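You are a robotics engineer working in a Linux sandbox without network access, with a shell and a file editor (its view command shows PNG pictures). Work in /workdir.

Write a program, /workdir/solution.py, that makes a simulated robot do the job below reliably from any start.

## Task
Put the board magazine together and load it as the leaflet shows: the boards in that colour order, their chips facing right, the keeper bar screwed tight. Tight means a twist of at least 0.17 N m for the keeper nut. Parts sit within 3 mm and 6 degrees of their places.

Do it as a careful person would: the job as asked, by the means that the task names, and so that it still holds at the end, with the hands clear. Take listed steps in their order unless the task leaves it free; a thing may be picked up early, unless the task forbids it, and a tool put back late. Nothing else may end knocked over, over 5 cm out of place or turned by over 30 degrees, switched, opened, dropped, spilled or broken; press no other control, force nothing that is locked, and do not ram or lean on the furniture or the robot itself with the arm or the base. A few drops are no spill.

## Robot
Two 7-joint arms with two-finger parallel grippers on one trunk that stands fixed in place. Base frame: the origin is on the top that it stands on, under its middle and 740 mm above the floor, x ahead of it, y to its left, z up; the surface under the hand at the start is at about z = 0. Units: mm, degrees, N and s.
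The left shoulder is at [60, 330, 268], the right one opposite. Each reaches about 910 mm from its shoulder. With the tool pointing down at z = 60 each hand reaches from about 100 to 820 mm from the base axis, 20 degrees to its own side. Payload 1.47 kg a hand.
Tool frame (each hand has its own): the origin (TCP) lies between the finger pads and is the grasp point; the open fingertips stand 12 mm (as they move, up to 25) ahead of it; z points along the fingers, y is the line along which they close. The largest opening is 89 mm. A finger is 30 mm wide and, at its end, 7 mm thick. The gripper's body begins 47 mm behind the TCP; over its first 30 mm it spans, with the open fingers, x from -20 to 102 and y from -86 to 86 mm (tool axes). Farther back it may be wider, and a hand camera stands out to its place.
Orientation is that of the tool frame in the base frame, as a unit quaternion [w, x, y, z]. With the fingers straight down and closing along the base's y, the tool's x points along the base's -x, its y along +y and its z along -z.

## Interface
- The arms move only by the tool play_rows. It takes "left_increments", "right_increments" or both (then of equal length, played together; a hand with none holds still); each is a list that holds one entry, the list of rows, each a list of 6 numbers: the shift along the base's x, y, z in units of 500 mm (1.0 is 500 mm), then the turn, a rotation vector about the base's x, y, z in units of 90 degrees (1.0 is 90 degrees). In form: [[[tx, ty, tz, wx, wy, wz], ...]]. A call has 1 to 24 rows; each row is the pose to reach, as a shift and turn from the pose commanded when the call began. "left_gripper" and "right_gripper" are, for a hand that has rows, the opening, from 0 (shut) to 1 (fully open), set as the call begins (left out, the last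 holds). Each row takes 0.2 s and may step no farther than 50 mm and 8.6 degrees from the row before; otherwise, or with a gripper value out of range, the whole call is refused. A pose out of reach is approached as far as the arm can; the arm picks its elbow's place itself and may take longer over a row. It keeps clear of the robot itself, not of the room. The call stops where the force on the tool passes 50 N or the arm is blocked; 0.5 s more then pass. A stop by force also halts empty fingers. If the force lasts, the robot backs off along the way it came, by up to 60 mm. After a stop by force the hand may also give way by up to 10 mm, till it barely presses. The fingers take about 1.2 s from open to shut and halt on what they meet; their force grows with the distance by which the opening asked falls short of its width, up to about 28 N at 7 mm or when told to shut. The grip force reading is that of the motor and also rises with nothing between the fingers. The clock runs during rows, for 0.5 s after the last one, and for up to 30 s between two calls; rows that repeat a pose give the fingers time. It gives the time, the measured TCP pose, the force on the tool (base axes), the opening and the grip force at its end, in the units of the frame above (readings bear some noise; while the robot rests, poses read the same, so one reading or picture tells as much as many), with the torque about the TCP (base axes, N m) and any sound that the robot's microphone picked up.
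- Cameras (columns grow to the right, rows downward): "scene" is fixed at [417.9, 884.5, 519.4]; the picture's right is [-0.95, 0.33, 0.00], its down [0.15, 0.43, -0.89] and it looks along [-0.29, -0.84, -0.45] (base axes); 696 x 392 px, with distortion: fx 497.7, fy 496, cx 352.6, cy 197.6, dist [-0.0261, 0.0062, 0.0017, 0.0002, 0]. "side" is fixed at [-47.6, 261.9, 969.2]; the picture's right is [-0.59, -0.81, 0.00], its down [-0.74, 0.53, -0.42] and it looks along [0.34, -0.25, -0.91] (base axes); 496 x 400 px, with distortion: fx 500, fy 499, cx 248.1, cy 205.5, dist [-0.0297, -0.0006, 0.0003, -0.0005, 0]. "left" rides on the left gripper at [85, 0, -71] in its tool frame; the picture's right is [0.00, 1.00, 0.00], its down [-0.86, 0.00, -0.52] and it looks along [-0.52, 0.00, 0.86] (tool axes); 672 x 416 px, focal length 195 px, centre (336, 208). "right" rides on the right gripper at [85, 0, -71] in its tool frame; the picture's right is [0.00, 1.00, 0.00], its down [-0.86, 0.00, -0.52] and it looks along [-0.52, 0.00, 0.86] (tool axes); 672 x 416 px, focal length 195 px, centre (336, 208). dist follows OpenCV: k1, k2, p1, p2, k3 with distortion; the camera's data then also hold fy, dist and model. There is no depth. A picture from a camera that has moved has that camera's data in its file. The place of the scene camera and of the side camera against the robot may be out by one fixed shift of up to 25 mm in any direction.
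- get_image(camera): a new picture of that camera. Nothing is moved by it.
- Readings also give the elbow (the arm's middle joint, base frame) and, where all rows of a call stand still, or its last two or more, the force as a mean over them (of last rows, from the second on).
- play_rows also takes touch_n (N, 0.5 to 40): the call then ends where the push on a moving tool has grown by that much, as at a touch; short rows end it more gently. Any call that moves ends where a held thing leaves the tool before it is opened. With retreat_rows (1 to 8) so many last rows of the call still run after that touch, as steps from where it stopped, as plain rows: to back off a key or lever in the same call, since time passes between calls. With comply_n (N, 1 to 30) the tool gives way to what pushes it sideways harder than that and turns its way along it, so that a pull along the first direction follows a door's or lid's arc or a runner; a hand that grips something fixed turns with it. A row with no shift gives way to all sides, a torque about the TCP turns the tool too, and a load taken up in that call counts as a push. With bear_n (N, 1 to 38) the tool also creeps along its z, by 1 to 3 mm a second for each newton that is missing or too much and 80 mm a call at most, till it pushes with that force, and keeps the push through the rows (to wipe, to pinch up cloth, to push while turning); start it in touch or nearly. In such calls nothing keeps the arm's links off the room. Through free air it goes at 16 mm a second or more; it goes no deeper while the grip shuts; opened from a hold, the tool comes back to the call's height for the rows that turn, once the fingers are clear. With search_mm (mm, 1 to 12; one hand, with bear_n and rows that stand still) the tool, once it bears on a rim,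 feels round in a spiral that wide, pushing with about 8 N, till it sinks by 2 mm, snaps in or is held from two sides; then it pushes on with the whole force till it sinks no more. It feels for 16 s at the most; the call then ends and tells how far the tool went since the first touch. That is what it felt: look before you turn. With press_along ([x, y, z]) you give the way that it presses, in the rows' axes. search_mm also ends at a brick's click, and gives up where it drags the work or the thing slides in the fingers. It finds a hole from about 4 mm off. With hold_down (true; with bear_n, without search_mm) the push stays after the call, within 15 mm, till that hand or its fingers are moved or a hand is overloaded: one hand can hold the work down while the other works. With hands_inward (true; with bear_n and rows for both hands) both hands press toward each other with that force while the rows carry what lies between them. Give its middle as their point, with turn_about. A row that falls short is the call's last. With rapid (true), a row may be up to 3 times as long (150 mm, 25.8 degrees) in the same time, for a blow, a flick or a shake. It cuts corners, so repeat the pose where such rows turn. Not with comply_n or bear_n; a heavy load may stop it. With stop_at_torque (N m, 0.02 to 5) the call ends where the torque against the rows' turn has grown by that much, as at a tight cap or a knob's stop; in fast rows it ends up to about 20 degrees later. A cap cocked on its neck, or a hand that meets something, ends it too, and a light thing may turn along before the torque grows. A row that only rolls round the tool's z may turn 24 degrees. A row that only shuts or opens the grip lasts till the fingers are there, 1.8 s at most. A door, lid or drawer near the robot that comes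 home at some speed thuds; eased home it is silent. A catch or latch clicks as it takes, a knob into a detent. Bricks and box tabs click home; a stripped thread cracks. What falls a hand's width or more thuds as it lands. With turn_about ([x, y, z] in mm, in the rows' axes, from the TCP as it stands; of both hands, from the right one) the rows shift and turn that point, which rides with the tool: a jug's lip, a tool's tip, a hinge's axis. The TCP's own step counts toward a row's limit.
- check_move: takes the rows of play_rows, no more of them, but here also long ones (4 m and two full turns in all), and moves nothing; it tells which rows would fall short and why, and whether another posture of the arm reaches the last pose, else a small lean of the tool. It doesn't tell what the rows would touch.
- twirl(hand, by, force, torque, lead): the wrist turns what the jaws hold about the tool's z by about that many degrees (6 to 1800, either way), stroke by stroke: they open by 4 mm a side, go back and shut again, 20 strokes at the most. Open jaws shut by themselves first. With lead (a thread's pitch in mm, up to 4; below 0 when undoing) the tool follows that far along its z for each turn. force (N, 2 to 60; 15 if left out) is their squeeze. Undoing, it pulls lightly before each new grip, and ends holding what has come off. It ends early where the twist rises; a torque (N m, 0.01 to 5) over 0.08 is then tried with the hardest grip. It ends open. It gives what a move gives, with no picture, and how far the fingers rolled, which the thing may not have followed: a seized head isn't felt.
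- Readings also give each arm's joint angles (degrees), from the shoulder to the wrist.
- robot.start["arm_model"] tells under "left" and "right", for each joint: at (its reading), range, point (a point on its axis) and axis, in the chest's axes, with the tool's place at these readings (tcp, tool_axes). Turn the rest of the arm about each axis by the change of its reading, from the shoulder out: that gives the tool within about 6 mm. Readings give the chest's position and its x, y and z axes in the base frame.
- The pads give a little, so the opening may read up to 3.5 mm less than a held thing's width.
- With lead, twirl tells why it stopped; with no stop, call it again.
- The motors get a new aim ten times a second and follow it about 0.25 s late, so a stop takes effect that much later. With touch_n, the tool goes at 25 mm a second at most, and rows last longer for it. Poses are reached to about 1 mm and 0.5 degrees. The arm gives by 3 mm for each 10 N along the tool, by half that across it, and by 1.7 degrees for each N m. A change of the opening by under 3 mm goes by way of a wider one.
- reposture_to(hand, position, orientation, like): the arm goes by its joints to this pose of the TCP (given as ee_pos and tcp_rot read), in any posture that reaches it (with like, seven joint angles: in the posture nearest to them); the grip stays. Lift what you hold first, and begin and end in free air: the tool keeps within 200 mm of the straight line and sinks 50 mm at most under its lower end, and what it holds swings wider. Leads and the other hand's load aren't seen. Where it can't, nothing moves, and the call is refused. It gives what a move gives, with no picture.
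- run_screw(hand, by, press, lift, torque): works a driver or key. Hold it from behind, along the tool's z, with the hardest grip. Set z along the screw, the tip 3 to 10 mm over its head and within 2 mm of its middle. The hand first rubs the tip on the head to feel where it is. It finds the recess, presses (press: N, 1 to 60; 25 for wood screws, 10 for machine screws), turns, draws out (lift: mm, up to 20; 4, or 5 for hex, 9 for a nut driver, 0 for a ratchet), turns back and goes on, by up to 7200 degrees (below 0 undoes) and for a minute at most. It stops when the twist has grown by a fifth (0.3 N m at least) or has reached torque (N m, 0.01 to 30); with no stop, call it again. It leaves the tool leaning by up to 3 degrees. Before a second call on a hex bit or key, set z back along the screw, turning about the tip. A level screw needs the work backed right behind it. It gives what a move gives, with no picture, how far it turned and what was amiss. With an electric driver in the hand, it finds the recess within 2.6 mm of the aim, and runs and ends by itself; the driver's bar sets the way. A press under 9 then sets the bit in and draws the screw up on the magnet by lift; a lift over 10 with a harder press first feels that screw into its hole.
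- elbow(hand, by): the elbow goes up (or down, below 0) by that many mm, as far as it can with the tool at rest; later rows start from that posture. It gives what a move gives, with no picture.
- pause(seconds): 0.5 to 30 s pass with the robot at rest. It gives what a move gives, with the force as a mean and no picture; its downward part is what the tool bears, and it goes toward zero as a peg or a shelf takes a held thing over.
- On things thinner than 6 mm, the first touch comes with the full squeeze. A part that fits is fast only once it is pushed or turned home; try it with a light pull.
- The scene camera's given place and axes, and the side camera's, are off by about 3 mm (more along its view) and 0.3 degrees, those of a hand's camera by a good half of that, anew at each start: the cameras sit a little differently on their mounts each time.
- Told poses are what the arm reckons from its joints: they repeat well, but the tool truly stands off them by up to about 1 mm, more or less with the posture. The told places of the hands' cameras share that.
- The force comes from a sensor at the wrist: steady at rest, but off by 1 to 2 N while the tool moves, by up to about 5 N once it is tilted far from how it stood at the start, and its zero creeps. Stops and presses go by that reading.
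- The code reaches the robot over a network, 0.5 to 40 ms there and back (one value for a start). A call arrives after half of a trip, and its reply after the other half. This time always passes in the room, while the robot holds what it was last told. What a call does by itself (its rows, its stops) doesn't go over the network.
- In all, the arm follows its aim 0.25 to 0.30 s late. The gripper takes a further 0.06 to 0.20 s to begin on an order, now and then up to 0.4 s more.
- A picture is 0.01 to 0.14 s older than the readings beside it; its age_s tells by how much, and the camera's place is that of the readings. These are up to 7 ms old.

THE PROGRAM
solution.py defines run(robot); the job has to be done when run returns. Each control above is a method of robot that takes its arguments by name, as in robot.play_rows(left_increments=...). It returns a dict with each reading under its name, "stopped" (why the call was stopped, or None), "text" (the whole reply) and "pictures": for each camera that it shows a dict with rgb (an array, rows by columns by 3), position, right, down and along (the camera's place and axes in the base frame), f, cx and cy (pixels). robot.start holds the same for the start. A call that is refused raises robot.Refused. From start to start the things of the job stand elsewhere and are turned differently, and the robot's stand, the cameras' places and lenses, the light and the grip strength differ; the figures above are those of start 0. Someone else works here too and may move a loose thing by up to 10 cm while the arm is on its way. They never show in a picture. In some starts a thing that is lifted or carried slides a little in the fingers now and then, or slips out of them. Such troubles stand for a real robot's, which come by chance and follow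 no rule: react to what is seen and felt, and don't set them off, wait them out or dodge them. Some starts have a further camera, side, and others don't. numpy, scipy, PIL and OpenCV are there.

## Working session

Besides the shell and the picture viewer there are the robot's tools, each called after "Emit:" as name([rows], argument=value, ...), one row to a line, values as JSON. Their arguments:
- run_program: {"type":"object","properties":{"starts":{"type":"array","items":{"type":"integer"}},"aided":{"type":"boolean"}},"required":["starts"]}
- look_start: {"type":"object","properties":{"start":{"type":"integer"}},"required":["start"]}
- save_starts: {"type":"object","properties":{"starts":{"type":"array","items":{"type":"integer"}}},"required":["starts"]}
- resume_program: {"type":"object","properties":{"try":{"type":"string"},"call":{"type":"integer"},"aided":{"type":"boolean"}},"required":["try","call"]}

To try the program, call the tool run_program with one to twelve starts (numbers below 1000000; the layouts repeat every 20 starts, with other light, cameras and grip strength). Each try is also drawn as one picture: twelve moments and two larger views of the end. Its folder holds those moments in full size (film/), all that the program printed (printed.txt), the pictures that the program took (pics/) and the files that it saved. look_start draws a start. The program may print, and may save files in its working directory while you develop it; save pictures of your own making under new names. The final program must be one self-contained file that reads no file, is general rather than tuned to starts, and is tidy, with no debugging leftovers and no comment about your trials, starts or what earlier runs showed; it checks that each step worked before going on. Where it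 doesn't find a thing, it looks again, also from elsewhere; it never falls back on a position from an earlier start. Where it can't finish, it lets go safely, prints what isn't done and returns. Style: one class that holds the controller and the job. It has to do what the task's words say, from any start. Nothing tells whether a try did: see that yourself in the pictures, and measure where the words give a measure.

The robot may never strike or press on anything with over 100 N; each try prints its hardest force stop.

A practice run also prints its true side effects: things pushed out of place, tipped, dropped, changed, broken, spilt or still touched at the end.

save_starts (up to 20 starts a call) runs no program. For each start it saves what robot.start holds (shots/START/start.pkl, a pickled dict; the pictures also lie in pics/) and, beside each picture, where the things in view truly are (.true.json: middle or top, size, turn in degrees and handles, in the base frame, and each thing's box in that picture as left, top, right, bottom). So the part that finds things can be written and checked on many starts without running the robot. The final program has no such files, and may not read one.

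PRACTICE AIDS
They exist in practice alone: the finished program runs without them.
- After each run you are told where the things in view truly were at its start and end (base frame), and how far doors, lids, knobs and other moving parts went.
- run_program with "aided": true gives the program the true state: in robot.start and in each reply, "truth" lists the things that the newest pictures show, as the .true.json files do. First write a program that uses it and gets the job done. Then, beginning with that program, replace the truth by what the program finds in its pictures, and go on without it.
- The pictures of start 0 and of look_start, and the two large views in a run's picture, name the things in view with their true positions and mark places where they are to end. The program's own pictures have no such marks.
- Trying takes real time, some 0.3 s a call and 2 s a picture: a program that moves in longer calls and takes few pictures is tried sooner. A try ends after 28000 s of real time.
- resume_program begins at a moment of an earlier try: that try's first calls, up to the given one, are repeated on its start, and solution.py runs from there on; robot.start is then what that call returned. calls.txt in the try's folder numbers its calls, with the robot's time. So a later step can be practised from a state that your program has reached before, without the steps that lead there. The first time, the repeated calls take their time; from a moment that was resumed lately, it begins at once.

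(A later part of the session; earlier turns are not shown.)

```bash
cd /workdir && wc -l src/* && cat build.sh
```

```text
  186 src/a_geom.py
  270 src/b_model.py
  328 src/c_vision.py
  773 src/d_job.py
 1557 total
#!/bin/bash
cd /workdir
if [ "$1" = final ]; then cat src/[a-z]_*.py > solution.py; else cat src/[a-z]_*.py $2 debug_tail.py > solution.py; fi
python3 -c "import ast;ast.parse(open('solution.py').read())"; wc -l solution.py
```

```bash
cd /workdir && cat src/a_geom.py src/b_model.py
```

```text
"""Builds the board magazine from its kit and loads it as the leaflet shows.

Poses are 4 x 4 matrices (mm). The job is planned in the kit's frame: its origin lies on the table under the
middle of the magazine's base, x points away from the robot, y to the left and z up. Every picture is first
matched to a model of the kit, so that parts, their places and the hands are all measured against the kit.
"""
from functools import lru_cache
from itertools import product
from types import SimpleNamespace

import cv2
import numpy as np
from scipy.optimize import least_squares
from scipy.spatial.transform import Rotation


# ---------------------------------------------------------------- poses

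def shift(x=0.0, y=0.0, z=0.0):
    pose = np.eye(4)
    pose[:3, 3] = x, y, z
    return pose


def twist(six):
    """The pose of a shift (mm) and a rotation vector (degrees)."""
    pose = shift(*six[:3])
    pose[:3, :3] = cv2.Rodrigues(np.radians(np.array(six[3:], float)))[0]
    return pose


def untwist(pose):
    return np.r_[pose[:3, 3], Rotation.from_matrix(pose[:3, :3]).as_rotvec(degrees=True)]


def turn(x=0.0, y=0.0, z=0.0):
    return twist([0, 0, 0, x, y, z])


def frame(origin, x, y, z):
    pose = np.eye(4)
    pose[:3] = np.column_stack([x, y, z, origin])
    return pose


def squared(pose):
    """The pose with its axes made exactly square to each other."""
    left, _, right = np.linalg.svd(pose[:3, :3])
    return frame(pose[:3, 3], *(left @ right).T)


def step_between(start, goal):
    """The shift and the rotation vector, both in the outer axes, that lead from one pose to another."""
    return np.r_[goal[:3, 3] - start[:3, 3], untwist(goal @ inverse(start))[3:]]


def stepped(start, six):
    pose = turn(*six[3:]) @ start
    pose[:3, 3] = start[:3, 3] + six[:3]
    return pose


def path_through(poses, pace):
    """The first pose, and all on the straight way through the others in steps of at most pace mm."""
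    path = list(poses[:1])
    for pose in poses[1:]:
        start, step = path[-1], step_between(path[-1], pose)
        count = int(max(length(step[:3]) / pace, length(step[3:]) / 7.8)) + 1
        path += [stepped(start, step * k / count) for k in range(1, count + 1)]
    return path


def moved(pose, points):
    return np.asarray(points, float) @ pose[..., :3, :3].swapaxes(-1, -2) + (
        pose[:3, 3] if pose.ndim == 2 else pose[:, None, :3, 3])


def unit(vector):
    return vector / np.maximum(np.linalg.norm(vector, axis=-1, keepdims=True), 1e-9)


def heading(pose):
    return np.degrees(np.arctan2(pose[1, 0], pose[0, 0]))


def lean_of(pose):
    """The angle between the pose's z and straight up."""
    return np.degrees(np.arccos(np.clip(pose[2, 2], -1, 1)))


inverse = np.linalg.inv
length = np.linalg.norm
DOWN = turn(y=180)


# ---------------------------------------------------------------- solids: boxes and cylinders

SOLID = np.dtype([('box', float, (4, 4)), ('paint', 'U8'), ('round', bool)])


def solid(x, y, z, paint='robot', is_round=False):
    """A box, or the upright cylinder in it. Each side is given as its two ends or as half its length."""
    ends = np.array([sorted(side) if np.ndim(side) else (-side, side) for side in (x, y, z)], float)
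    box = shift(*ends.mean(1)) @ np.diag([*np.diff(ends)[:, 0] / 2, 1])
    return np.array([(box, paint, is_round)], SOLID)


def placed(pose, solids):
    solids = solids.copy()
    solids['box'] = pose @ solids['box']
    return solids


def joined(*groups):
    return np.concatenate([np.zeros(0, SOLID), *groups])


def swept(solids):
    """The solids on a short way up and a longer one down."""
    return joined(*(placed(shift(z=z), solids) for z in (30, 0, -40, -80)))


def strut(start, end, half_x, half_y, is_round=False):
    """A link of the robot from one point to another."""
    along = unit(np.subtract(end, start))
    across = unit(np.cross(along, (1, 0, 0) if abs(along[0]) < 0.9 else (0, 1, 0)))
    link = solid(half_x, half_y, (0, length(np.subtract(end, start))), is_round=is_round)
    return placed(frame(start, np.cross(across, along), across, along), link)


def clearance(first, second, most=60.0):
    """The gap between two groups of solids, by separating axes; below zero where they overlap."""
    def bounds(solids):
        return solids['box'][:, :3, 3], np.abs(solids['box'][:, :3, :3]).sum(2)

    def extent(solids, axes):
        span = np.abs(axes @ solids['box'][:, :3, :3])
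        flat = np.where(solids['round'][:, None], np.hypot(span[..., 0], span[..., 1]), span[..., :2].sum(2))
        return flat + span[..., 2]

    (middle_a, half_a), (middle_b, half_b) = bounds(first), bounds(second)
    i, j = np.nonzero((np.abs(middle_a[:, None] - middle_b) - half_a[:, None] - half_b).max(2) < most)
    if not len(i):
        return most
    a, b, apart = first[i], second[j], (middle_a[i] - middle_b[j])[:, None]
    axes_a, axes_b = (unit(s['box'][:, :3, :3].swapaxes(1, 2)) for s in (a, b))
    radial = [apart - (apart * axes).sum(2, keepdims=True) * axes for axes in (axes_a, axes_b)]
    crossed = np.cross(axes_a[:, :, None], axes_b[:, None]).reshape(-1, 9, 3)
    axes = np.concatenate([axes_a, axes_b, crossed, *radial], 1)
    gaps = np.abs((unit(axes) * apart).sum(2)) - extent(a, unit(axes)) - extent(b, unit(axes))
    return min(most, np.where(length(axes, axis=2) > 1e-3, gaps, -np.inf).max(1).min())


def cast(origin, rays, solids):
    """For each ray: how many ray lengths away it first meets a solid, and which one (-1 for none)."""
    into = inverse(solids['box'])
    start = moved(into, [origin]).astype(np.float32)
    along = (rays @ into[:, :3, :3].swapaxes(1, 2)).astype(np.float32)
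    along[np.abs(along) < 1e-9] = 1e-9
    middle, half = -start / along, 1 / np.abs(along)
    enter, leave = (middle - half).max(2), (middle + half).min(2)
    start, along, is_round = start[solids['round'], :, :2], along[solids['round'], :, :2], solids['round']
    speed = (along ** 2).sum(2)
    middle = -(start * along).sum(2) / speed
    room = 1 - ((start + middle[..., None] * along) ** 2).sum(2)
    half = np.sign(room) * np.sqrt(np.abs(room) / speed)
    enter[is_round] = np.maximum(enter[is_round], middle - half)
    leave[is_round] = np.minimum(leave[is_round], middle + half)
    enter[(enter > leave) | (enter < 0)] = np.inf
    reach = enter.min(0)
    return reach, np.where(np.isfinite(reach), enter.argmin(0), -1)


def prism_edges(sides):
    """The edges of a unit prism: both ends and the normals of the two faces that meet there."""
    edges = []
    for k in range(sides):
        a, b, face, next_face = ((np.cos(t), np.sin(t), 0) for t in
                                 2 * np.pi / sides * (k + np.array([-0.5, 0.5, 0, 1])))
        a, b = (np.array(end) / np.cos(np.pi / sides) for end in (a, b))
        up = np.array([0, 0, 1])
        edges += [(a + up, b + up, face, up), (a - up, b - up, face, -up), (b - up, b + up, face, next_face)]
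    return np.array(edges, float)


EDGES = {False: prism_edges(4), True: prism_edges(24)}


# ---------------------------------------------------------------- the kit and its parts

PAINT = {'table': (72, 88, 106), 'beige': (134, 126, 110), 'foam': (166, 135, 135), 'grey': (136, 137, 141),
         'label': (200, 194, 182), 'black': (36, 35, 34), 'groove': (8, 8, 8), 'bright': (205, 205, 210),
         'steel': (100, 101, 104), 'yellow': (156, 130, 44), 'red': (125, 36, 36), 'green': (34, 96, 58),
         'blue': (33, 56, 104), 'paper': (175, 172, 165), 'room': (140, 137, 128)}
COLOURS = ('red', 'green', 'blue')
SIDES = (1, -1)
STUD_Y, STUD_TOP = 123.5, 136.5
WALL_X, PLATE_Y = 38.3, 95.5
GROOVES = 77.0 - 22.0 * np.arange(8)

KIT = joined(
    solid((-69, 181), 360, (0, 8), 'beige'),
    solid(56, 138, (8, 28), 'grey'),
    solid((-54, -48), 30, (28, 28.3), 'label'),
    solid((118, 174), 118.3, (8, 20), 'foam'),
    *(solid((-2, 174.6), (s * 175.3, s * 304.1), (8, 20), 'foam') for s in SIDES),
    *(solid((-46, -26), (s * 162, s * 286), (8, 20), 'foam') for s in SIDES))
KIT_FITTINGS = joined(
    solid(1200, 1200, (-50, 0), 'table'),
    *(solid((75, 101), (s * 76, s * 84), (8, 16), 'foam') for s in SIDES),
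    *(placed(shift(y=s * STUD_Y), solid(radius, radius, (28, top), 'steel', True))
      for s in SIDES for radius, top in ((7, 117), (4, STUD_TOP))))

LEAFLET_LEAN = 60.0
LEAFLET = joined(placed(turn(y=-LEAFLET_LEAN), solid((0, 297), 210, (-4, 0), 'paper')),
                 solid((0, 190), 210, (-4, 0), 'paper'))
PLAN_HEIGHT, PLAN_Y, PLAN_SCALE = 45.6, -99.8, 0.614


def wall_solids():
    """Like all flat parts, the wall lies along its x with its top toward z. Its ribs face -y."""
    return joined(solid(108, 2, (-36, 14), 'black'), solid(93.3, 2, (14, 36), 'black'),
                  solid(88, (-5, -2), (-22, 36), 'black'),
                  *(solid((s * 97.7, s * 108), 2, (14, 36), 'black') for s in SIDES),
                  *(solid((x - 1.2, x + 1.2), (-5.05, -4.9), (-22, 30), 'groove') for x in GROOVES))


def plate_solids():
    return joined(solid(52, 2, (0, 22), 'yellow'), solid(36.1, 2, (-22, 0), 'yellow'),
                  *(solid((s * 40.5, s * 52), 2, (-22, 0), 'yellow') for s in SIDES))


def board_solids(colour):
    """The chips face -y."""
    return joined(solid(36, 0.8, 44, colour), solid(30, 3.5, (32, 44), colour),
                  solid((-28, -20), (-6.8, -0.8), 24, 'black'), solid((19.5, 28.5), (-6.8, -0.8), 24, 'green'),
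                  solid(7, (-3.3, -0.8), (-8, 13), 'black'))


def bar_solids():
    return joined(solid(135, 11, 3.9, 'steel'), solid(135, 11, (3.9, 4), 'bright'),
                  *(placed(shift(x=s * STUD_Y), solid(4.5, 4.5, (4, 4.05), 'black', True)) for s in SIDES))


def nut_solids():
    """A thumb nut: a disc round the origin, with its hub below."""
    return joined(solid(12, 12, 4, 'red', True), solid(6, 6, (-10, -4), 'red', True),
                  solid(3, 3, (-10.05, 4.05), 'black', True))


# ---------------------------------------------------------------- the robot

HANDS = ('left', 'right')
SIDE, OTHER = {'left': 1, 'right': -1}, {'left': 'right', 'right': 'left'}
HOVER = 60.0
FULL_OPENING = 88.8
CAMERA = squared(frame((85, 0, -71), (0, 1, 0), (-0.857, 0, -0.515), (-0.515, 0, 0.857)))
PARKED = np.array([30.0, -35.0, 0.0, 78.0, 0.0, 72.0, 0.0])
# The mast between the arms, and the room's wall behind the table.
STAND = joined(solid(52, 52, (0, 85), is_round=True), solid((-110, 72), 26, (85, 117)),
               strut((-10, 0, 110), (-110, 0, 510), 16, 16, True), solid((680, 720), 1500, (0, 1500)))


def fingertip(opening):
    """How far the fingertips stand ahead of the TCP."""
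    return np.sqrt(55 ** 2 - (opening / 2 - 8.7) ** 2) - 30


@lru_cache(maxsize=64)
def hand_solids(opening):
    """The gripper, its camera and the wrist, in the tool's frame."""
    tip, gap = fingertip(opening), opening / 2
    knee_y, knee_z = (np.interp(opening, (0, 30, 60, 89), run) for run in ((46, 60, 71, 80), (-43, -48, -56, -68)))
    fingers = [piece for s in SIDES for piece in (
        solid(16, (s * gap, s * (gap + 7)), (tip - 40, tip)),
        solid(8.5, (s * gap, s * (gap + 14.6)), (tip - 40, tip - 10.5)),
        solid(6, (s * gap, s * (gap + 21)), (tip - 50, tip - 34)),
        strut((0, s * (gap + 15), tip - 42), (0, s * knee_y, knee_z), 6, 6),
        strut((0, s * knee_y, knee_z), (0, s * 42, -82), 6, 6),
        strut((0, s * (gap + 8), tip - 40), (0, s * 16, -62), 14, 6))]
    return joined(*fingers, solid((-25, 35), 54, (-80, -47)), solid(38, 54, (-150, -80)),
                  solid(39, 39, (-290, -150), is_round=True), solid((-57, -30), 16, (-120, -80)),
                  solid((35, 80), 8, (-125, -88)), solid((66, 108), 20, (-104, -62)))


def arm_model(start, hand):
    given, chest = start['arm_model'][hand], np.array(start['chest position'])
    axes = unit(np.array(given['axis'], float))
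    return SimpleNamespace(at=np.array(given['at']), limits=np.array(given['range']).T, axes=axes,
                           points=np.array(given['point']) + chest, cross=np.cross(axes[:, None], -np.eye(3)),
                           tool=squared(frame(given['tcp'] + chest, *given['tool_axes'])))


def forward(arm, joints):
    """The tool's pose, and a point on each joint's axis with that axis."""
    angle = np.radians(joints - arm.at)[:, None, None]
    links = np.tile(np.eye(4), (7, 1, 1))
    links[:, :3, :3] += np.sin(angle) * arm.cross + (1 - np.cos(angle)) * (arm.cross @ arm.cross)
    links[:, :3, 3] = arm.points - np.einsum('kij,kj->ki', links[:, :3, :3], arm.points)
    for k in range(1, 7):
        links[k] = links[k - 1] @ links[k]
    points = np.einsum('kij,kj->ki', links[:, :3, :3], arm.points) + links[:, :3, 3]
    return links[6] @ arm.tool, points, np.einsum('kij,kj->ki', links[:, :3, :3], arm.axes)


def follow(arm, goal, joints, rounds=8, elbow_up=0, limit=3):
    """The joint angles that the least change leads to at the goal, or None if they are out of range.
    In the first elbow_up rounds the elbow is also raised, and the wrist's rolls may wrap round."""
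    joints = np.array(joints, float)
    for k in range(rounds):
        tool, points, axes = forward(arm, joints)
        error = np.r_[(goal - tool)[:3, 3] / 300, cv2.Rodrigues(goal[:3, :3] @ tool[:3, :3].T)[0][:, 0]]
        if k >= elbow_up and length(error) < 1e-3:
            inside = (joints > arm.limits[0] + limit) & (joints < arm.limits[1] - limit)
            return joints if inside.all() else None
        jacobian = np.vstack([np.cross(axes, tool[:3, 3] - points).T / 300, axes.T])
        solver = jacobian.T @ inverse(jacobian @ jacobian.T + 1e-4 * np.eye(6))
        change = solver @ error
        if k < elbow_up:
            rise = np.r_[np.cross(axes[:3], points[3] - points[:3])[:, 2] / 300, 0, 0, 0, 0]
            rise[2] -= 0.15 * np.radians(joints[2])
            change += (np.eye(7) - solver @ jacobian) @ rise
        joints += np.degrees(change) * min(1, 0.35 / max(np.abs(change).max(), 1e-9))
        if elbow_up:
            joints[[4, 6]] = (joints[[4, 6]] + 180) % 360 - 180
            joints[[3, 5]] = np.maximum(joints[[3, 5]], 5)
    return None


def posture(arm, goal):
    """Joint angles with the elbow up that reach the goal, or None."""
    wrist = moved(goal, (0, 0, -250)) - arm.points[0]
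    joints = np.array([arm.axes[0, 2] * np.degrees(np.arctan2(wrist[1], wrist[0])), -15, 0, 140, 0, 65, 0])
    tool, _, axes = forward(arm, joints)
    joints[6] = step_between(tool, goal)[3:] @ axes[6]
    return follow(arm, goal, joints, rounds=40, elbow_up=22)


def strain(joints):
    """A cost for a posture: least with the elbow well bent, and high where it is folded or stretched out."""
    return abs(joints[3] - 130) / 50 + max(joints[3] - 170, 0) / 3 + max(55 - joints[3], 0) / 10


def arm_solids(arm, joints):
    """The column in two pieces, the shoulder, which bulges inward, and the links of the arm, in the base frame."""
    _, points, axes = forward(arm, joints)
    foot = points[0] * (1, 1, 0)
    return joined(strut(foot, foot + (0, 0, 14), 64, 64, True), strut(foot, points[0] + (0, 0, 45), 48, 48, True),
                  strut(points[1], points[1] - 135 * np.sign(foot[1]) * axes[1], 55, 55, True),
                  strut(0.55 * points[1] + 0.45 * points[3], points[3], 52, 52, True),
                  strut(points[3], points[5], 48, 48, True), strut(points[5], points[6], 42, 42, True))


# ---------------------------------------------------------------- how each kind of part is handled

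X, Y, Z = np.eye(3)


def grasps(width, point, toward, across, tilts, cost=0.0, placing=True, aside=0.0):
    """Ways to hold a part with the fingertips at a point of it, or aside of that, as tool poses in the part's
    frame. A grasp that is not for placing only serves to pick the part up and get a better hold of it."""
    return [SimpleNamespace(width=width, cost=cost + abs(tilt) / 15, placing=placing,
                            pose=frame(point, np.cross(way, toward), way, toward) @ turn(y=tilt)
                            @ shift(aside * np.sign(tilt), 0, -fingertip(width)))
            for way in (across, -across) for tilt in {*tilts, *(-tilt for tilt in tilts)}]


def edge_grasps(width, across, places):
    """Ways to take a part that lies on one face by two opposite edges."""
    return [grasp for s in SIDES for place, cost in places for depth in (6, 4.5, 3, 1.5)
            for grasp in grasps(width, place + s * depth * Y, s * Y, across, (0, 15, 30), cost - depth / 2 + 3, False)]


def kind(name, half, ways, stroke, needed, drop, turns=(0,), flips=(), search=False):
    """half: half the part's size. stroke: how far it goes down from first meeting its seat; needed: how much
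    of that holds it; drop: how far above its seat it may be let go. turns: about its z, the ways it may be put
    in; flips: the turns after which it looks much the same; search: whether it may feel for its seat."""
    return SimpleNamespace(name=name, half=np.array(half, float), thin=half[1] <= 2, grasps=ways,
                           stroke=stroke, needed=needed, drop=drop, turns=turns, flips=flips, search=search)


HALF_TURNS = (turn(x=180), turn(y=180), turn(z=180))
WALL = kind('wall', (108, 2, 36), [
    *(grasp for x in (0, -12, 12) for grasp in grasps(7, (x, -1.5, 12), -Z, Y, (0, 12), abs(x) / 8)),
    *edge_grasps(72, Z, [(x * X, abs(abs(x) - 36) / 12) for x in (-54, -36, -18, 18, 36, 54)])],
    stroke=14, needed=11.5, drop=1, flips=HALF_TURNS, search=True)
PLATE = kind('end plate', (52, 2, 22), [
    *(grasp for x, tilts in ((15, (0,)), (7, (15, 22)), (0, (22, 30, 38))) for s in SIDES[:1 + bool(x)]
      for depth in (16, 12) for grasp in grasps(4, (s * x, 0, 22 - depth), -Z, Y, tilts, x / 15 + 12 - 0.75 * depth)),
    *edge_grasps(44, Z, [(x * X, (32 - abs(x)) / 8) for x in (-32, -20, 20, 32)])],
    stroke=44, needed=26, drop=17, turns=(0, 180), flips=HALF_TURNS[:1], search=True)
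BOARD = kind('board', (36, 0.8, 44), [
    *(grasp for x in (0, -10, 10) for grasp in grasps(7, (x, 0, 25), -Z, Y, (0, 10, 20), abs(x) / 5)),
    *edge_grasps(72, X, [(z * Z, abs(z) / 15) for z in (-28, -14, 0, 14)])],
    stroke=58, needed=30, drop=14, flips=HALF_TURNS)
BAR = kind('keeper bar', (135, 11, 4), [
    *(grasp for x in (0, -10, 10) for roll in (0, -15, 15) for depth in (4.5, 3.5)
      for toward, across in [moved(turn(x=roll), (-Z, Y))]
      for grasp in grasps(22 + abs(roll) / 12, x * X + depth * toward, toward, across, (0,),
                          abs(x) / 4 + abs(roll) / 15 - depth + 4.5)),
    *(grasp for s in SIDES for x in (-40, 40) for grasp in grasps(8, (x, 6 * s, 0), s * Y, Z, (0,), 0, False))],
    stroke=19.5, needed=11, drop=6, turns=(0, 180), search=True)
NUT = kind('keeper nut', (12, 12, 4), [
    grasp for yaw in range(0, 180, 15) for depth in (7, 4, 1.5) for aside in (0, 8, -8)
    for grasp in grasps(24, -depth * Z, -Z, moved(turn(z=yaw), Y), (15, 30, 45, 60) if aside else (0, 15, 30, 45),
                        (7 - depth) / 4 + abs(aside) / 12, aside=aside)],
    stroke=5.7, needed=3.5, drop=0, turns=range(0, 360, 30), flips=HALF_TURNS[:1], search=True)
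NUT_STARTED, NUT_HOME, NUT_TWIST = 141.0, 135.0, 0.25
HOLDER = SimpleNamespace(stroke=12, needed=7, drop=5)


def part(of_kind, solids, pose, goal=None):
    """A part. pose: where it was last seen, and sure: whether it should still be there; store: its place in the kit;
    goal: its place in the magazine; source: where it was last picked up; hand, hold and grasp: who holds it,
    its pose in that tool's frame, and how."""
    return SimpleNamespace(kind=of_kind, solids=solids, pose=pose, sure=pose is not None, store=pose, goal=goal,
                           source=pose, hand=None, hold=None, grasp=None)


def crowding(of_kind, grasp):
    """A cost for a first grasp: how little room it leaves for the other hand to take the part over."""
    giver = placed(grasp.pose, hand_solids(grasp.width))
    gap = max(clearance(giver, placed(other.pose, hand_solids(other.width + 14)), 20) - other.cost
              for other in of_kind.grasps if other.placing and other.cost < 1.6)
    return (20 - gap) / 2 + 40 * (gap < 7)


def foot_of(item):
    """The middle of the lower edge of a thin part that stands in a slot, with upright axes; else None."""
    if not item.kind.thin or item.hand or lean_of(item.pose) > 11:
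        return None
    return shift(*moved(item.pose, -item.kind.half[2] * Z)) @ turn(z=heading(item.pose))


def steadied(item):
    """The pose in which to grip a part: upright if it leans in a slot, level if it is thick and seems to tilt."""
    foot = foot_of(item)
    if foot is not None:
        return foot @ shift(z=item.kind.half[2])
    if not item.kind.thin and not item.hand and lean_of(item.pose) < 13:
        return shift(*item.pose[:3, 3]) @ turn(z=heading(item.pose))
    return item.pose


def error_of(item):
    """How far the part is from its goal: the shift in the kit's axes, and the angle."""
    errors = [step_between(item.goal @ turn(z=yaw), item.pose) for yaw in item.kind.turns]
    angle = lean_of(item.pose) if item.kind is NUT else min(length(error[3:]) for error in errors)
    return errors[0][:3], angle


def is_home(item):
    if item.hand or not item.sure:
        return False
    offset, angle = error_of(item)
    return length(offset[:2]) < 3.3 and -8 < offset[2] < 2.2 and angle < (20 if item.kind is NUT else 4.5)
```

```bash
cd /workdir && cat src/c_vision.py
```

```text
# ---------------------------------------------------------------- pictures

def tint(rgb):
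    """Lightness and two colour ratios, as logarithms: shade and colour cast drop out of their differences."""
    red, green, blue = np.moveaxis(np.asarray(rgb, np.float32) + 12, -1, 0)
    return np.stack([0.35 * np.log(red + green + blue), np.log(red / green), np.log((red + green) / (2 * blue))], -1)


TINT = {paint: tint(rgb) for paint, rgb in PAINT.items()}


def make_view(picture):
    """A hand camera's picture, balanced on the white of the gripper at its lower edge."""
    rgb = picture['rgb'].astype(np.float32)
    white = np.median(rgb[-45:-5, rgb.shape[1] // 2 - 100:rgb.shape[1] // 2 + 100].reshape(-1, 3), 0) + 1
    rgb *= np.clip(white.mean() / white, 0.8, 1.25)
    told = squared(frame(*(picture[key] for key in ('position', 'right', 'down', 'along'))))
    return SimpleNamespace(rgb=rgb, tint=tint(rgb), focal=picture['f'], told=told,
                           centre=np.array([picture['cx'], picture['cy']]) - 0.5)


def project(view, points):
    """The pixels of points, and their depths."""
    local = (points - view.pose[:3, 3]) @ view.pose[:3, :3]
    return view.centre + view.focal * local[..., :2] / np.maximum(local[..., 2:], 1), local[..., 2]


def rays_through(view, pixels):
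    """The rays through pixels, each one unit deep."""
    return np.column_stack([(pixels - view.centre) / view.focal, np.ones(len(pixels))]) @ view.pose[:3, :3].T


def in_picture(view, pixels, margin=4):
    return ((pixels > margin) & (pixels < np.array(view.rgb.shape[1::-1]) - 1 - margin)).all(-1)


def sample(image, pixels):
    grid = pixels.reshape(len(pixels), -1, 2).astype(np.float32)
    values = cv2.remap(image, grid, None, cv2.INTER_LINEAR, borderMode=cv2.BORDER_REPLICATE)
    return values.reshape(pixels.shape[:-1] + image.shape[2:])


def silhouette(eye, piece, spacing):
    """Points on the outline of one solid, with the outline's direction there."""
    edges = EDGES[bool(piece['round'])]
    facing = edges[:, 2:] @ moved(inverse(piece['box']), eye) > 1
    ends = moved(piece['box'], edges[facing[:, 0] != facing[:, 1], :2])
    span = ends[:, 1] - ends[:, 0]
    counts = np.maximum(np.round(length(span, axis=1) / spacing).astype(int), int(piece['round']))
    share = np.concatenate([[]] + [(np.arange(n) + 0.5) / max(n, 1) for n in counts])
    edge = np.repeat(np.arange(len(ends)), counts)
    return ends[edge, 0] + share[:, None] * span[edge], unit(span)[edge]


def outline(view, solids, others, spacing):
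    """The points where the solids should stand out in the picture: for each its place, its pixel,
    the outward direction there and the change of tint that is expected across it."""
    eye, scene = view.pose[:3, 3], joined(solids, others, view.robot)
    found = [silhouette(eye, piece, spacing) for piece in solids]
    points, along = (np.vstack(column) for column in zip(*found))
    owner = np.repeat(np.arange(len(solids)), [len(f[0]) for f in found])
    pixels, depth = project(view, points)
    keep = (depth > 20) & in_picture(view, pixels) & (solids['paint'][owner] != 'steel')
    points, along, owner, pixels, depth = (a[keep] for a in (points, along, owner, pixels, depth))
    normal = unit(project(view, points + along)[0] - pixels)[:, ::-1] * (1, -1)
    inward = project(view, 0.98 * points + 0.02 * solids['box'][owner, :3, 3])[0] - pixels
    normal *= -np.sign((inward * normal).sum(1, keepdims=True))
    probes = np.vstack([pixels - 1.2 * normal, pixels + 1.5 * normal, pixels])
    reach, hit = (a.reshape(3, -1) for a in cast(eye, rays_through(view, probes), scene))
    paints = np.append(scene['paint'], 'room')
    tints = np.array([TINT.get(paint, TINT['room']) for paint in paints])
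    contrast = tints[owner] - tints[hit[1]]
    contrast[np.abs(contrast[:, 0]) < 0.11, 0] = 0
    keep = ((paints[hit[0]] == paints[owner]) & (hit[0] >= 0) & (hit[0] < len(solids)) & (reach[2] > depth - 1.5)
            & (paints[hit[1]] != 'robot') & (length(contrast, axis=1) > 0.08))
    return points[keep], pixels[keep], normal[keep], contrast[keep]


def edge_profiles(view, pose, solids, others, offsets, spacing):
    """Across each outline point: how well the picture shows the expected edge at each offset (pixels), how
    sharply it changes there, and how far the point moves across for each part of a small twist of the pose."""
    points, pixels, normal, contrast = outline(view, placed(pose, solids), others, spacing)
    if not len(points):
        return np.zeros((0, len(offsets))), np.zeros((0, len(offsets))), np.zeros((0, 6))
    wider = np.r_[offsets[0] - (1, 0.5), offsets, offsets[-1] + (0.5, 1)]
    line = pixels[:, None] + wider[:, None] * normal[:, None]
    sideways = (normal[:, ::-1] * (1, -1))[:, None]
    tints, rgb = (sum(sample(image, line + k * sideways) for k in (-1.2, 0, 1.2)) / 3 for image in (view.tint, view.rgb))
    match = np.einsum('nsc,nc->ns', tints[:, :-4] - tints[:, 4:], contrast / (contrast ** 2).sum(1, keepdims=True))
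    sharpness = length(rgb[:, 1:-3] - rgb[:, 3:-1], axis=2)
    depth = project(view, points)[1][:, None]
    across = np.column_stack([normal * view.focal, -((pixels - view.centre) * normal).sum(1)]) / depth
    across = across @ view.pose[:3, :3].T @ pose[:3, :3]
    return match, sharpness, np.hstack([across, np.radians(np.cross(moved(inverse(pose), points), across))])


def best_twist(match, slopes, offsets, spread):
    """Searches the twists within about twice the spread for the one that lays most points on edges."""
    random = np.random.default_rng(0)
    some = random.permutation(len(match))[:350]
    match, slopes = np.clip(match[some] / 0.5, 0, 1).astype(np.float32), slopes[some]
    best = np.zeros((1, 6))
    for scale, blur in ((1.0, 3.0), (0.45, 2.0), (0.2, 1.2), (0.08, 0.6)):
        soft = cv2.GaussianBlur(match, (25, 1), blur)
        tried = np.vstack([best, best[random.integers(len(best), size=1200)]
                           + random.normal(size=(1200, 6)) * spread * scale])
        index = np.clip(np.round((tried @ slopes.T - offsets[0]) * 2).astype(int), 0, len(offsets) - 1)
        score = soft[np.arange(len(soft)), index].mean(1) - 0.002 * ((tried / spread) ** 2).sum(1)
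        best = tried[np.argsort(-score)[:12]]
    return best[0]


def fit_pose(views, solids, others, guess, spread, pivot=None, spacing=2.0):
    """Moves solids from a guessed pose till their outline lies on the edges in the views. The spread tells how far
    the guess may be out (mm and degrees), in its own frame or the pivot's. Also gives the share of the outline seen."""
    pose = pivot = guess if pivot is None else pivot
    solids, spread = placed(inverse(pivot) @ guess, solids), np.array(spread, float)
    for reach, window in ((30, None), (6, 2.5), (4, 1.5)):
        offsets = np.arange(-reach, reach + 0.1, 0.5)
        match, sharpness, slopes = (np.vstack(column) for column in zip(
            *(edge_profiles(view, pose, solids, others, offsets, spacing) for view in views)))
        if len(match) < 12:
            return guess, 0.0
        if window is None:
            pose = pose @ twist(best_twist(match, slopes, offsets, spread))
            continue
        rows, change, so_far = np.arange(len(match)), np.zeros(6), untwist(inverse(pivot) @ pose)
        for _ in range(4):
            peak = np.where(np.abs(offsets - (slopes @ change)[:, None]) <= window, match, -9).argmax(1)
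            seen = match[rows, peak] > 0.15
            close = np.abs(offsets - offsets[peak, None]) <= 1
            peak = np.clip(np.where(close, sharpness, -1).argmax(1), 1, len(offsets) - 2)
            before, top, after = (sharpness[rows, peak + k] for k in (-1, 0, 1))
            bend = np.minimum(before - 2 * top + after, -1e-6)
            found = offsets[peak] + np.clip(0.25 * (before - after) / bend, -0.25, 0.25)
            for _ in range(3):
                weight = seen / (1 + ((found - slopes @ change) / (0.3 * window)) ** 2) / 0.8 ** 2
                change = np.linalg.solve((slopes.T * weight) @ slopes + np.diag(spread ** -2),
                                         slopes.T @ (weight * found) - so_far / spread ** 2)
        pose = pose @ twist(change)
    return pose @ inverse(pivot) @ guess, float(np.mean(seen & (np.abs(found - slopes @ change) < 1.0)))


def misfit(tints, expected):
    """From 0 to 1: how unlike the expected tint these are, with allowance for light and shade."""
    change = tints - expected
    light = np.maximum(np.maximum(change[..., 0] - 0.17, -change[..., 0] - 0.27), 0) / 0.1
    colour = length(change[..., 1:], axis=-1) / (0.09 + 0.5 * length(expected[..., 1:], axis=-1)
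                                                 + 0.4 * np.maximum(1.95 - expected[..., 0], 0))
    return np.minimum(light ** 2 + colour ** 2, 1)


def find_kit(view):
    """The kit's rough place in the frame of the view's pose, by sliding its colours over the table."""
    cell, reach = 5, 400
    x, y = np.mgrid[-350:950:cell, -900:900:cell]
    pixels, depth = project(view, np.stack([x, y, np.full_like(x, 15)], -1))
    tints, seen = sample(view.tint, pixels), in_picture(view, pixels) & (depth > 20)
    gain = {paint: ((misfit(tints, TINT['table']) - misfit(tints, TINT[paint]) - 0.4) * seen).astype(np.float32)
            for paint in ('beige', 'grey', 'foam')}
    across = np.mgrid[-reach:reach:cell, -reach:reach:cell]
    rays = np.column_stack([*across.reshape(2, -1), np.full(across[0].size, -1e5)])
    found = []
    for yaw in range(-40, 41, 2):
        hit = cast((0, 0, 1e5), rays, placed(turn(z=yaw), KIT))[1].reshape(across[0].shape)
        paints = np.append(KIT['paint'], 'table')[hit]
        score = sum(cv2.matchTemplate(gain[paint], np.float32(paints == paint), cv2.TM_CCORR) for paint in gain)
        best = np.unravel_index(score.argmax(), score.shape)
        found.append((score[best], x[best] + reach, y[best] + reach, yaw))
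    return shift(*max(found)[1:3]) @ turn(z=max(found)[3])


def calibrate(views):
    """How the camera truly sits on its mount: the correction with which the kit stands still in all views."""
    def errors(unknown):
        mount, kit = twist(unknown[:6]), shift(*unknown[6:8]) @ turn(z=unknown[8])
        return np.concatenate([unknown[:6] / (2, 2, 3, 0.25, 0.25, 0.25)] + [
            untwist(inverse(view.told @ mount) @ kit @ view.pose) / (0.8, 0.8, 0.8, 0.12, 0.12, 0.12) for view in views])

    kit = views[0].told @ inverse(views[0].pose)
    return twist(least_squares(errors, np.r_[np.zeros(6), kit[:2, 3], heading(kit)], loss='soft_l1').x[:6])


def blobs(mask, least):
    """The middles of the patches of a mask, the largest first."""
    _, _, stats, middles = cv2.connectedComponentsWithStats(mask.astype(np.uint8))
    order = 1 + np.argsort(-stats[1:, cv2.CC_STAT_AREA])
    return middles[order[stats[order, cv2.CC_STAT_AREA] >= least]]


def colour_at(view, points):
    """The paint of a board or a plate that shows at these points, or None."""
    pixels, depth = project(view, points)
    if not (in_picture(view, pixels) & (depth > 20)).all():
        return None
    hue = np.median(sample(view.tint, pixels), 0)[1:]
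    paint = max((*COLOURS, 'yellow'), key=lambda paint: unit(TINT[paint][1:]) @ hue)
    return paint if unit(TINT[paint][1:]) @ hue > max(0.25, 0.85 * length(hue)) else None


def read_leaflet(view):
    """Finds the leaflet's plan of the magazine by its two red nuts. Gives the leaflet's pose and the boards'
    colours from left to right, or None."""
    sheet = shift(z=4) @ turn(y=-LEAFLET_LEAN)
    plan = shift(PLAN_HEIGHT, PLAN_Y) @ np.diag([PLAN_SCALE, PLAN_SCALE, 1, 1])
    middle, eye = (sheet @ plan)[:3, 3], view.pose[:3, 3]
    rays = rays_through(view, blobs(view.tint[..., 1] > 0.5, 20))
    spots = [eye + ray * (middle[2] - eye[2]) / ray[2] for ray in rays if ray[2] < -0.1]
    for left, right in ((a, b) for a in spots for b in spots if a[1] - b[1] > 90):
        scale = length(left - right) / (2 * STUD_Y * PLAN_SCALE)
        if abs(scale - 1) > 0.08:
            continue
        left, right = (eye + (spot - eye) / scale for spot in (left, right))
        along = unit(left - right)
        leaflet = frame((left + right) / 2, np.cross(along, (0, 0, 1)), along, (0, 0, 1)) @ shift(*-middle)
        colours = [colour_at(view, moved(leaflet @ sheet @ plan, [(s * x, y, 0) for s in SIDES for x in range(15, 27)]))
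                   for y in GROOVES]
        if all(colour in COLOURS for colour in colours):
            return leaflet @ shift(z=4 - leaflet[2, 3]), colours
    return None


def compare(view, known):
    """Notes in the view how far away the known things are at each pixel, and how unlike them the pixel looks."""
    stride, scene, (height, width) = 4, joined(known, view.robot), view.rgb.shape[:2]
    rows, columns = np.mgrid[stride / 2:height:stride, stride / 2:width:stride] - 0.5
    rays = rays_through(view, np.column_stack([columns.ravel(), rows.ravel()]))
    reach, hit = (np.concatenate(column).reshape(rows.shape) for column in zip(
        *(cast(view.pose[:3, 3], some, scene) for some in np.array_split(rays, 8))))
    paints = np.append(scene['paint'], 'robot')[hit]
    paints[(reach > 900) | np.isin(paints, ('paper', 'steel'))] = 'robot'

    def enlarged(coarse):
        return cv2.resize(coarse.astype(np.float32), (width, height), interpolation=cv2.INTER_NEAREST)

    view.depth, view.odd = enlarged(np.minimum(reach, 2000)), np.ones((height, width), np.float32)
    for paint in np.unique(paints):
        near = cv2.dilate(enlarged(paints == paint), np.ones((7, 7))) > 0
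        view.odd[near] = np.minimum(view.odd[near], misfit(view.tint[near], TINT[paint]) if paint in TINT else 0)


def evidence(views, solids):
    """In pixels: how much better the solids explain what the compared views show than the known things do."""
    total, tints = 0.0, np.array([TINT[paint] for paint in solids['paint']])
    for view in views:
        corners, depth = project(view, moved(solids['box'], EDGES[False][:, 0]).reshape(-1, 3))
        low, high = np.clip([corners.min(0), corners.max(0) + 1], 0, view.rgb.shape[1::-1]).astype(int)
        rows, columns = np.mgrid[low[1]:high[1], low[0]:high[0]].reshape(2, -1)
        if len(rows) and depth.min() > 5:
            reach, hit = cast(view.pose[:3, 3], rays_through(view, np.column_stack([columns, rows])), solids)
            gain = view.odd[rows, columns] - misfit(view.tint[rows, columns], tints[hit])
            total += gain[reach < view.depth[rows, columns] + 5].sum()
    return total


def surface(piece, random, count=90):
    """Points spread over a solid's surface, with outward normals as long as the area that each stands for."""
    half = length(piece['box'][:3, :3], axis=0)
    areas = 8 * half.prod() / half
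    axis = random.choice(3, count, p=areas / areas.sum())
    points = random.uniform(-1, 1, (count, 3))
    normals = np.eye(3)[axis] * np.sign(points)
    points = np.where(normals, normals, points)
    if piece['round']:
        points[:, :2] = unit(points[:, :2]) * np.abs(points[:, :2]).max(1, keepdims=True)
        normals[axis < 2] = points[axis < 2] * (1, 1, 0)
    return moved(piece['box'], points), normals * areas.sum() / count


def search_poses(views, bulk):
    """Rough poses for one solid anywhere in the compared views: a swarm of poses closes in on the
    unexplained pixels of its colour. Gives the best few that differ."""
    random = np.random.default_rng(0)
    points, normals = surface(bulk, random)
    gains = [view.odd - misfit(view.tint, TINT[bulk['paint']]) for view in views]
    seeds = []
    for view, gain in zip(views, gains):
        rows, columns = np.nonzero(cv2.erode(gain, np.ones((3, 3))) > 0.4)
        rays = rays_through(view, np.column_stack([columns, rows]))
        seeds.append(view.pose[:3, 3] + rays * view.depth[rows, columns, None]
                     - rays / np.maximum(-rays[:, 2:], 0.3) * random.exponential(20, (len(rays), 1)))
    seeds = np.vstack(seeds)
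    if len(seeds) < 8:
        return []

    def scores(poses):
        at, outward = moved(poses, points), normals @ poses[:, :3, :3].swapaxes(1, 2)
        total = -20.0 * np.maximum(-at[..., 2].min(1), 0) - 2.0 * poses[:, 2, 3]
        for view, gain in zip(views, gains):
            pixels, depth = project(view, at)
            area = np.maximum((outward * (view.pose[:3, 3] - at)).sum(2), 0) * view.focal ** 2 / np.maximum(depth, 60) ** 3
            shown = in_picture(view, pixels) & (depth > 20) & (depth < sample(view.depth, pixels) + 5)
            total += (sample(gain, pixels) * area * shown).sum(1)
        return total

    def random_poses(turns, places):
        poses = np.tile(np.eye(4), (len(places), 1, 1))
        poses[:, :3, :3], poses[:, :3, 3] = turns.as_matrix(), places
        return poses

    angles = random.uniform(0, 360, (3000, 3))
    angles[:2000, 1] = 90 * random.integers(2, size=2000)
    angles[:1500, 2] = 0
    swarm = random_poses(Rotation.from_euler('ZXY', angles, degrees=True), seeds[random.integers(len(seeds), size=3000)])
    swarm = swarm[np.argsort(-scores(swarm))[:150]]
    for scale in np.geomspace(1, 0.06, 18):
        steps = random.normal(size=(len(swarm) * 12, 6)) * scale * (12, 12, 12, 20, 20, 20)
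        steps[::12] = 0
        tried = np.repeat(swarm, 12, 0) @ random_poses(Rotation.from_rotvec(steps[:, 3:], degrees=True), steps[:, :3])
        score = scores(tried).reshape(-1, 12)
        best = (12 * np.arange(len(swarm)) + score.argmax(1))[np.argsort(-score.max(1))]
        swarm = tried[best[:max(30, int(0.85 * len(best)))]]
    different = []
    for pose in swarm:
        if all(length((pose - other)[:3, 3]) > 8 or np.abs(np.diag(pose[:3, :3].T @ other[:3, :3])).max() < 0.97
               for other in different):
            different.append(pose)
    return different[:3]


def likeliest(views, solids, known, guesses, spread, pivot=None):
    """Fits the solids from each guessed pose. Gives the pose that explains the compared views best,
    the share of its outline that is seen, and its evidence."""
    fits = [fit_pose(views, solids, known, guess, spread, pivot) for guess in guesses]
    return max(((pose, seen, evidence(views, placed(pose, solids))) for pose, seen in fits),
               key=lambda fit: fit[2] * (1 + fit[1]), default=(None, 0.0, 0.0))
```

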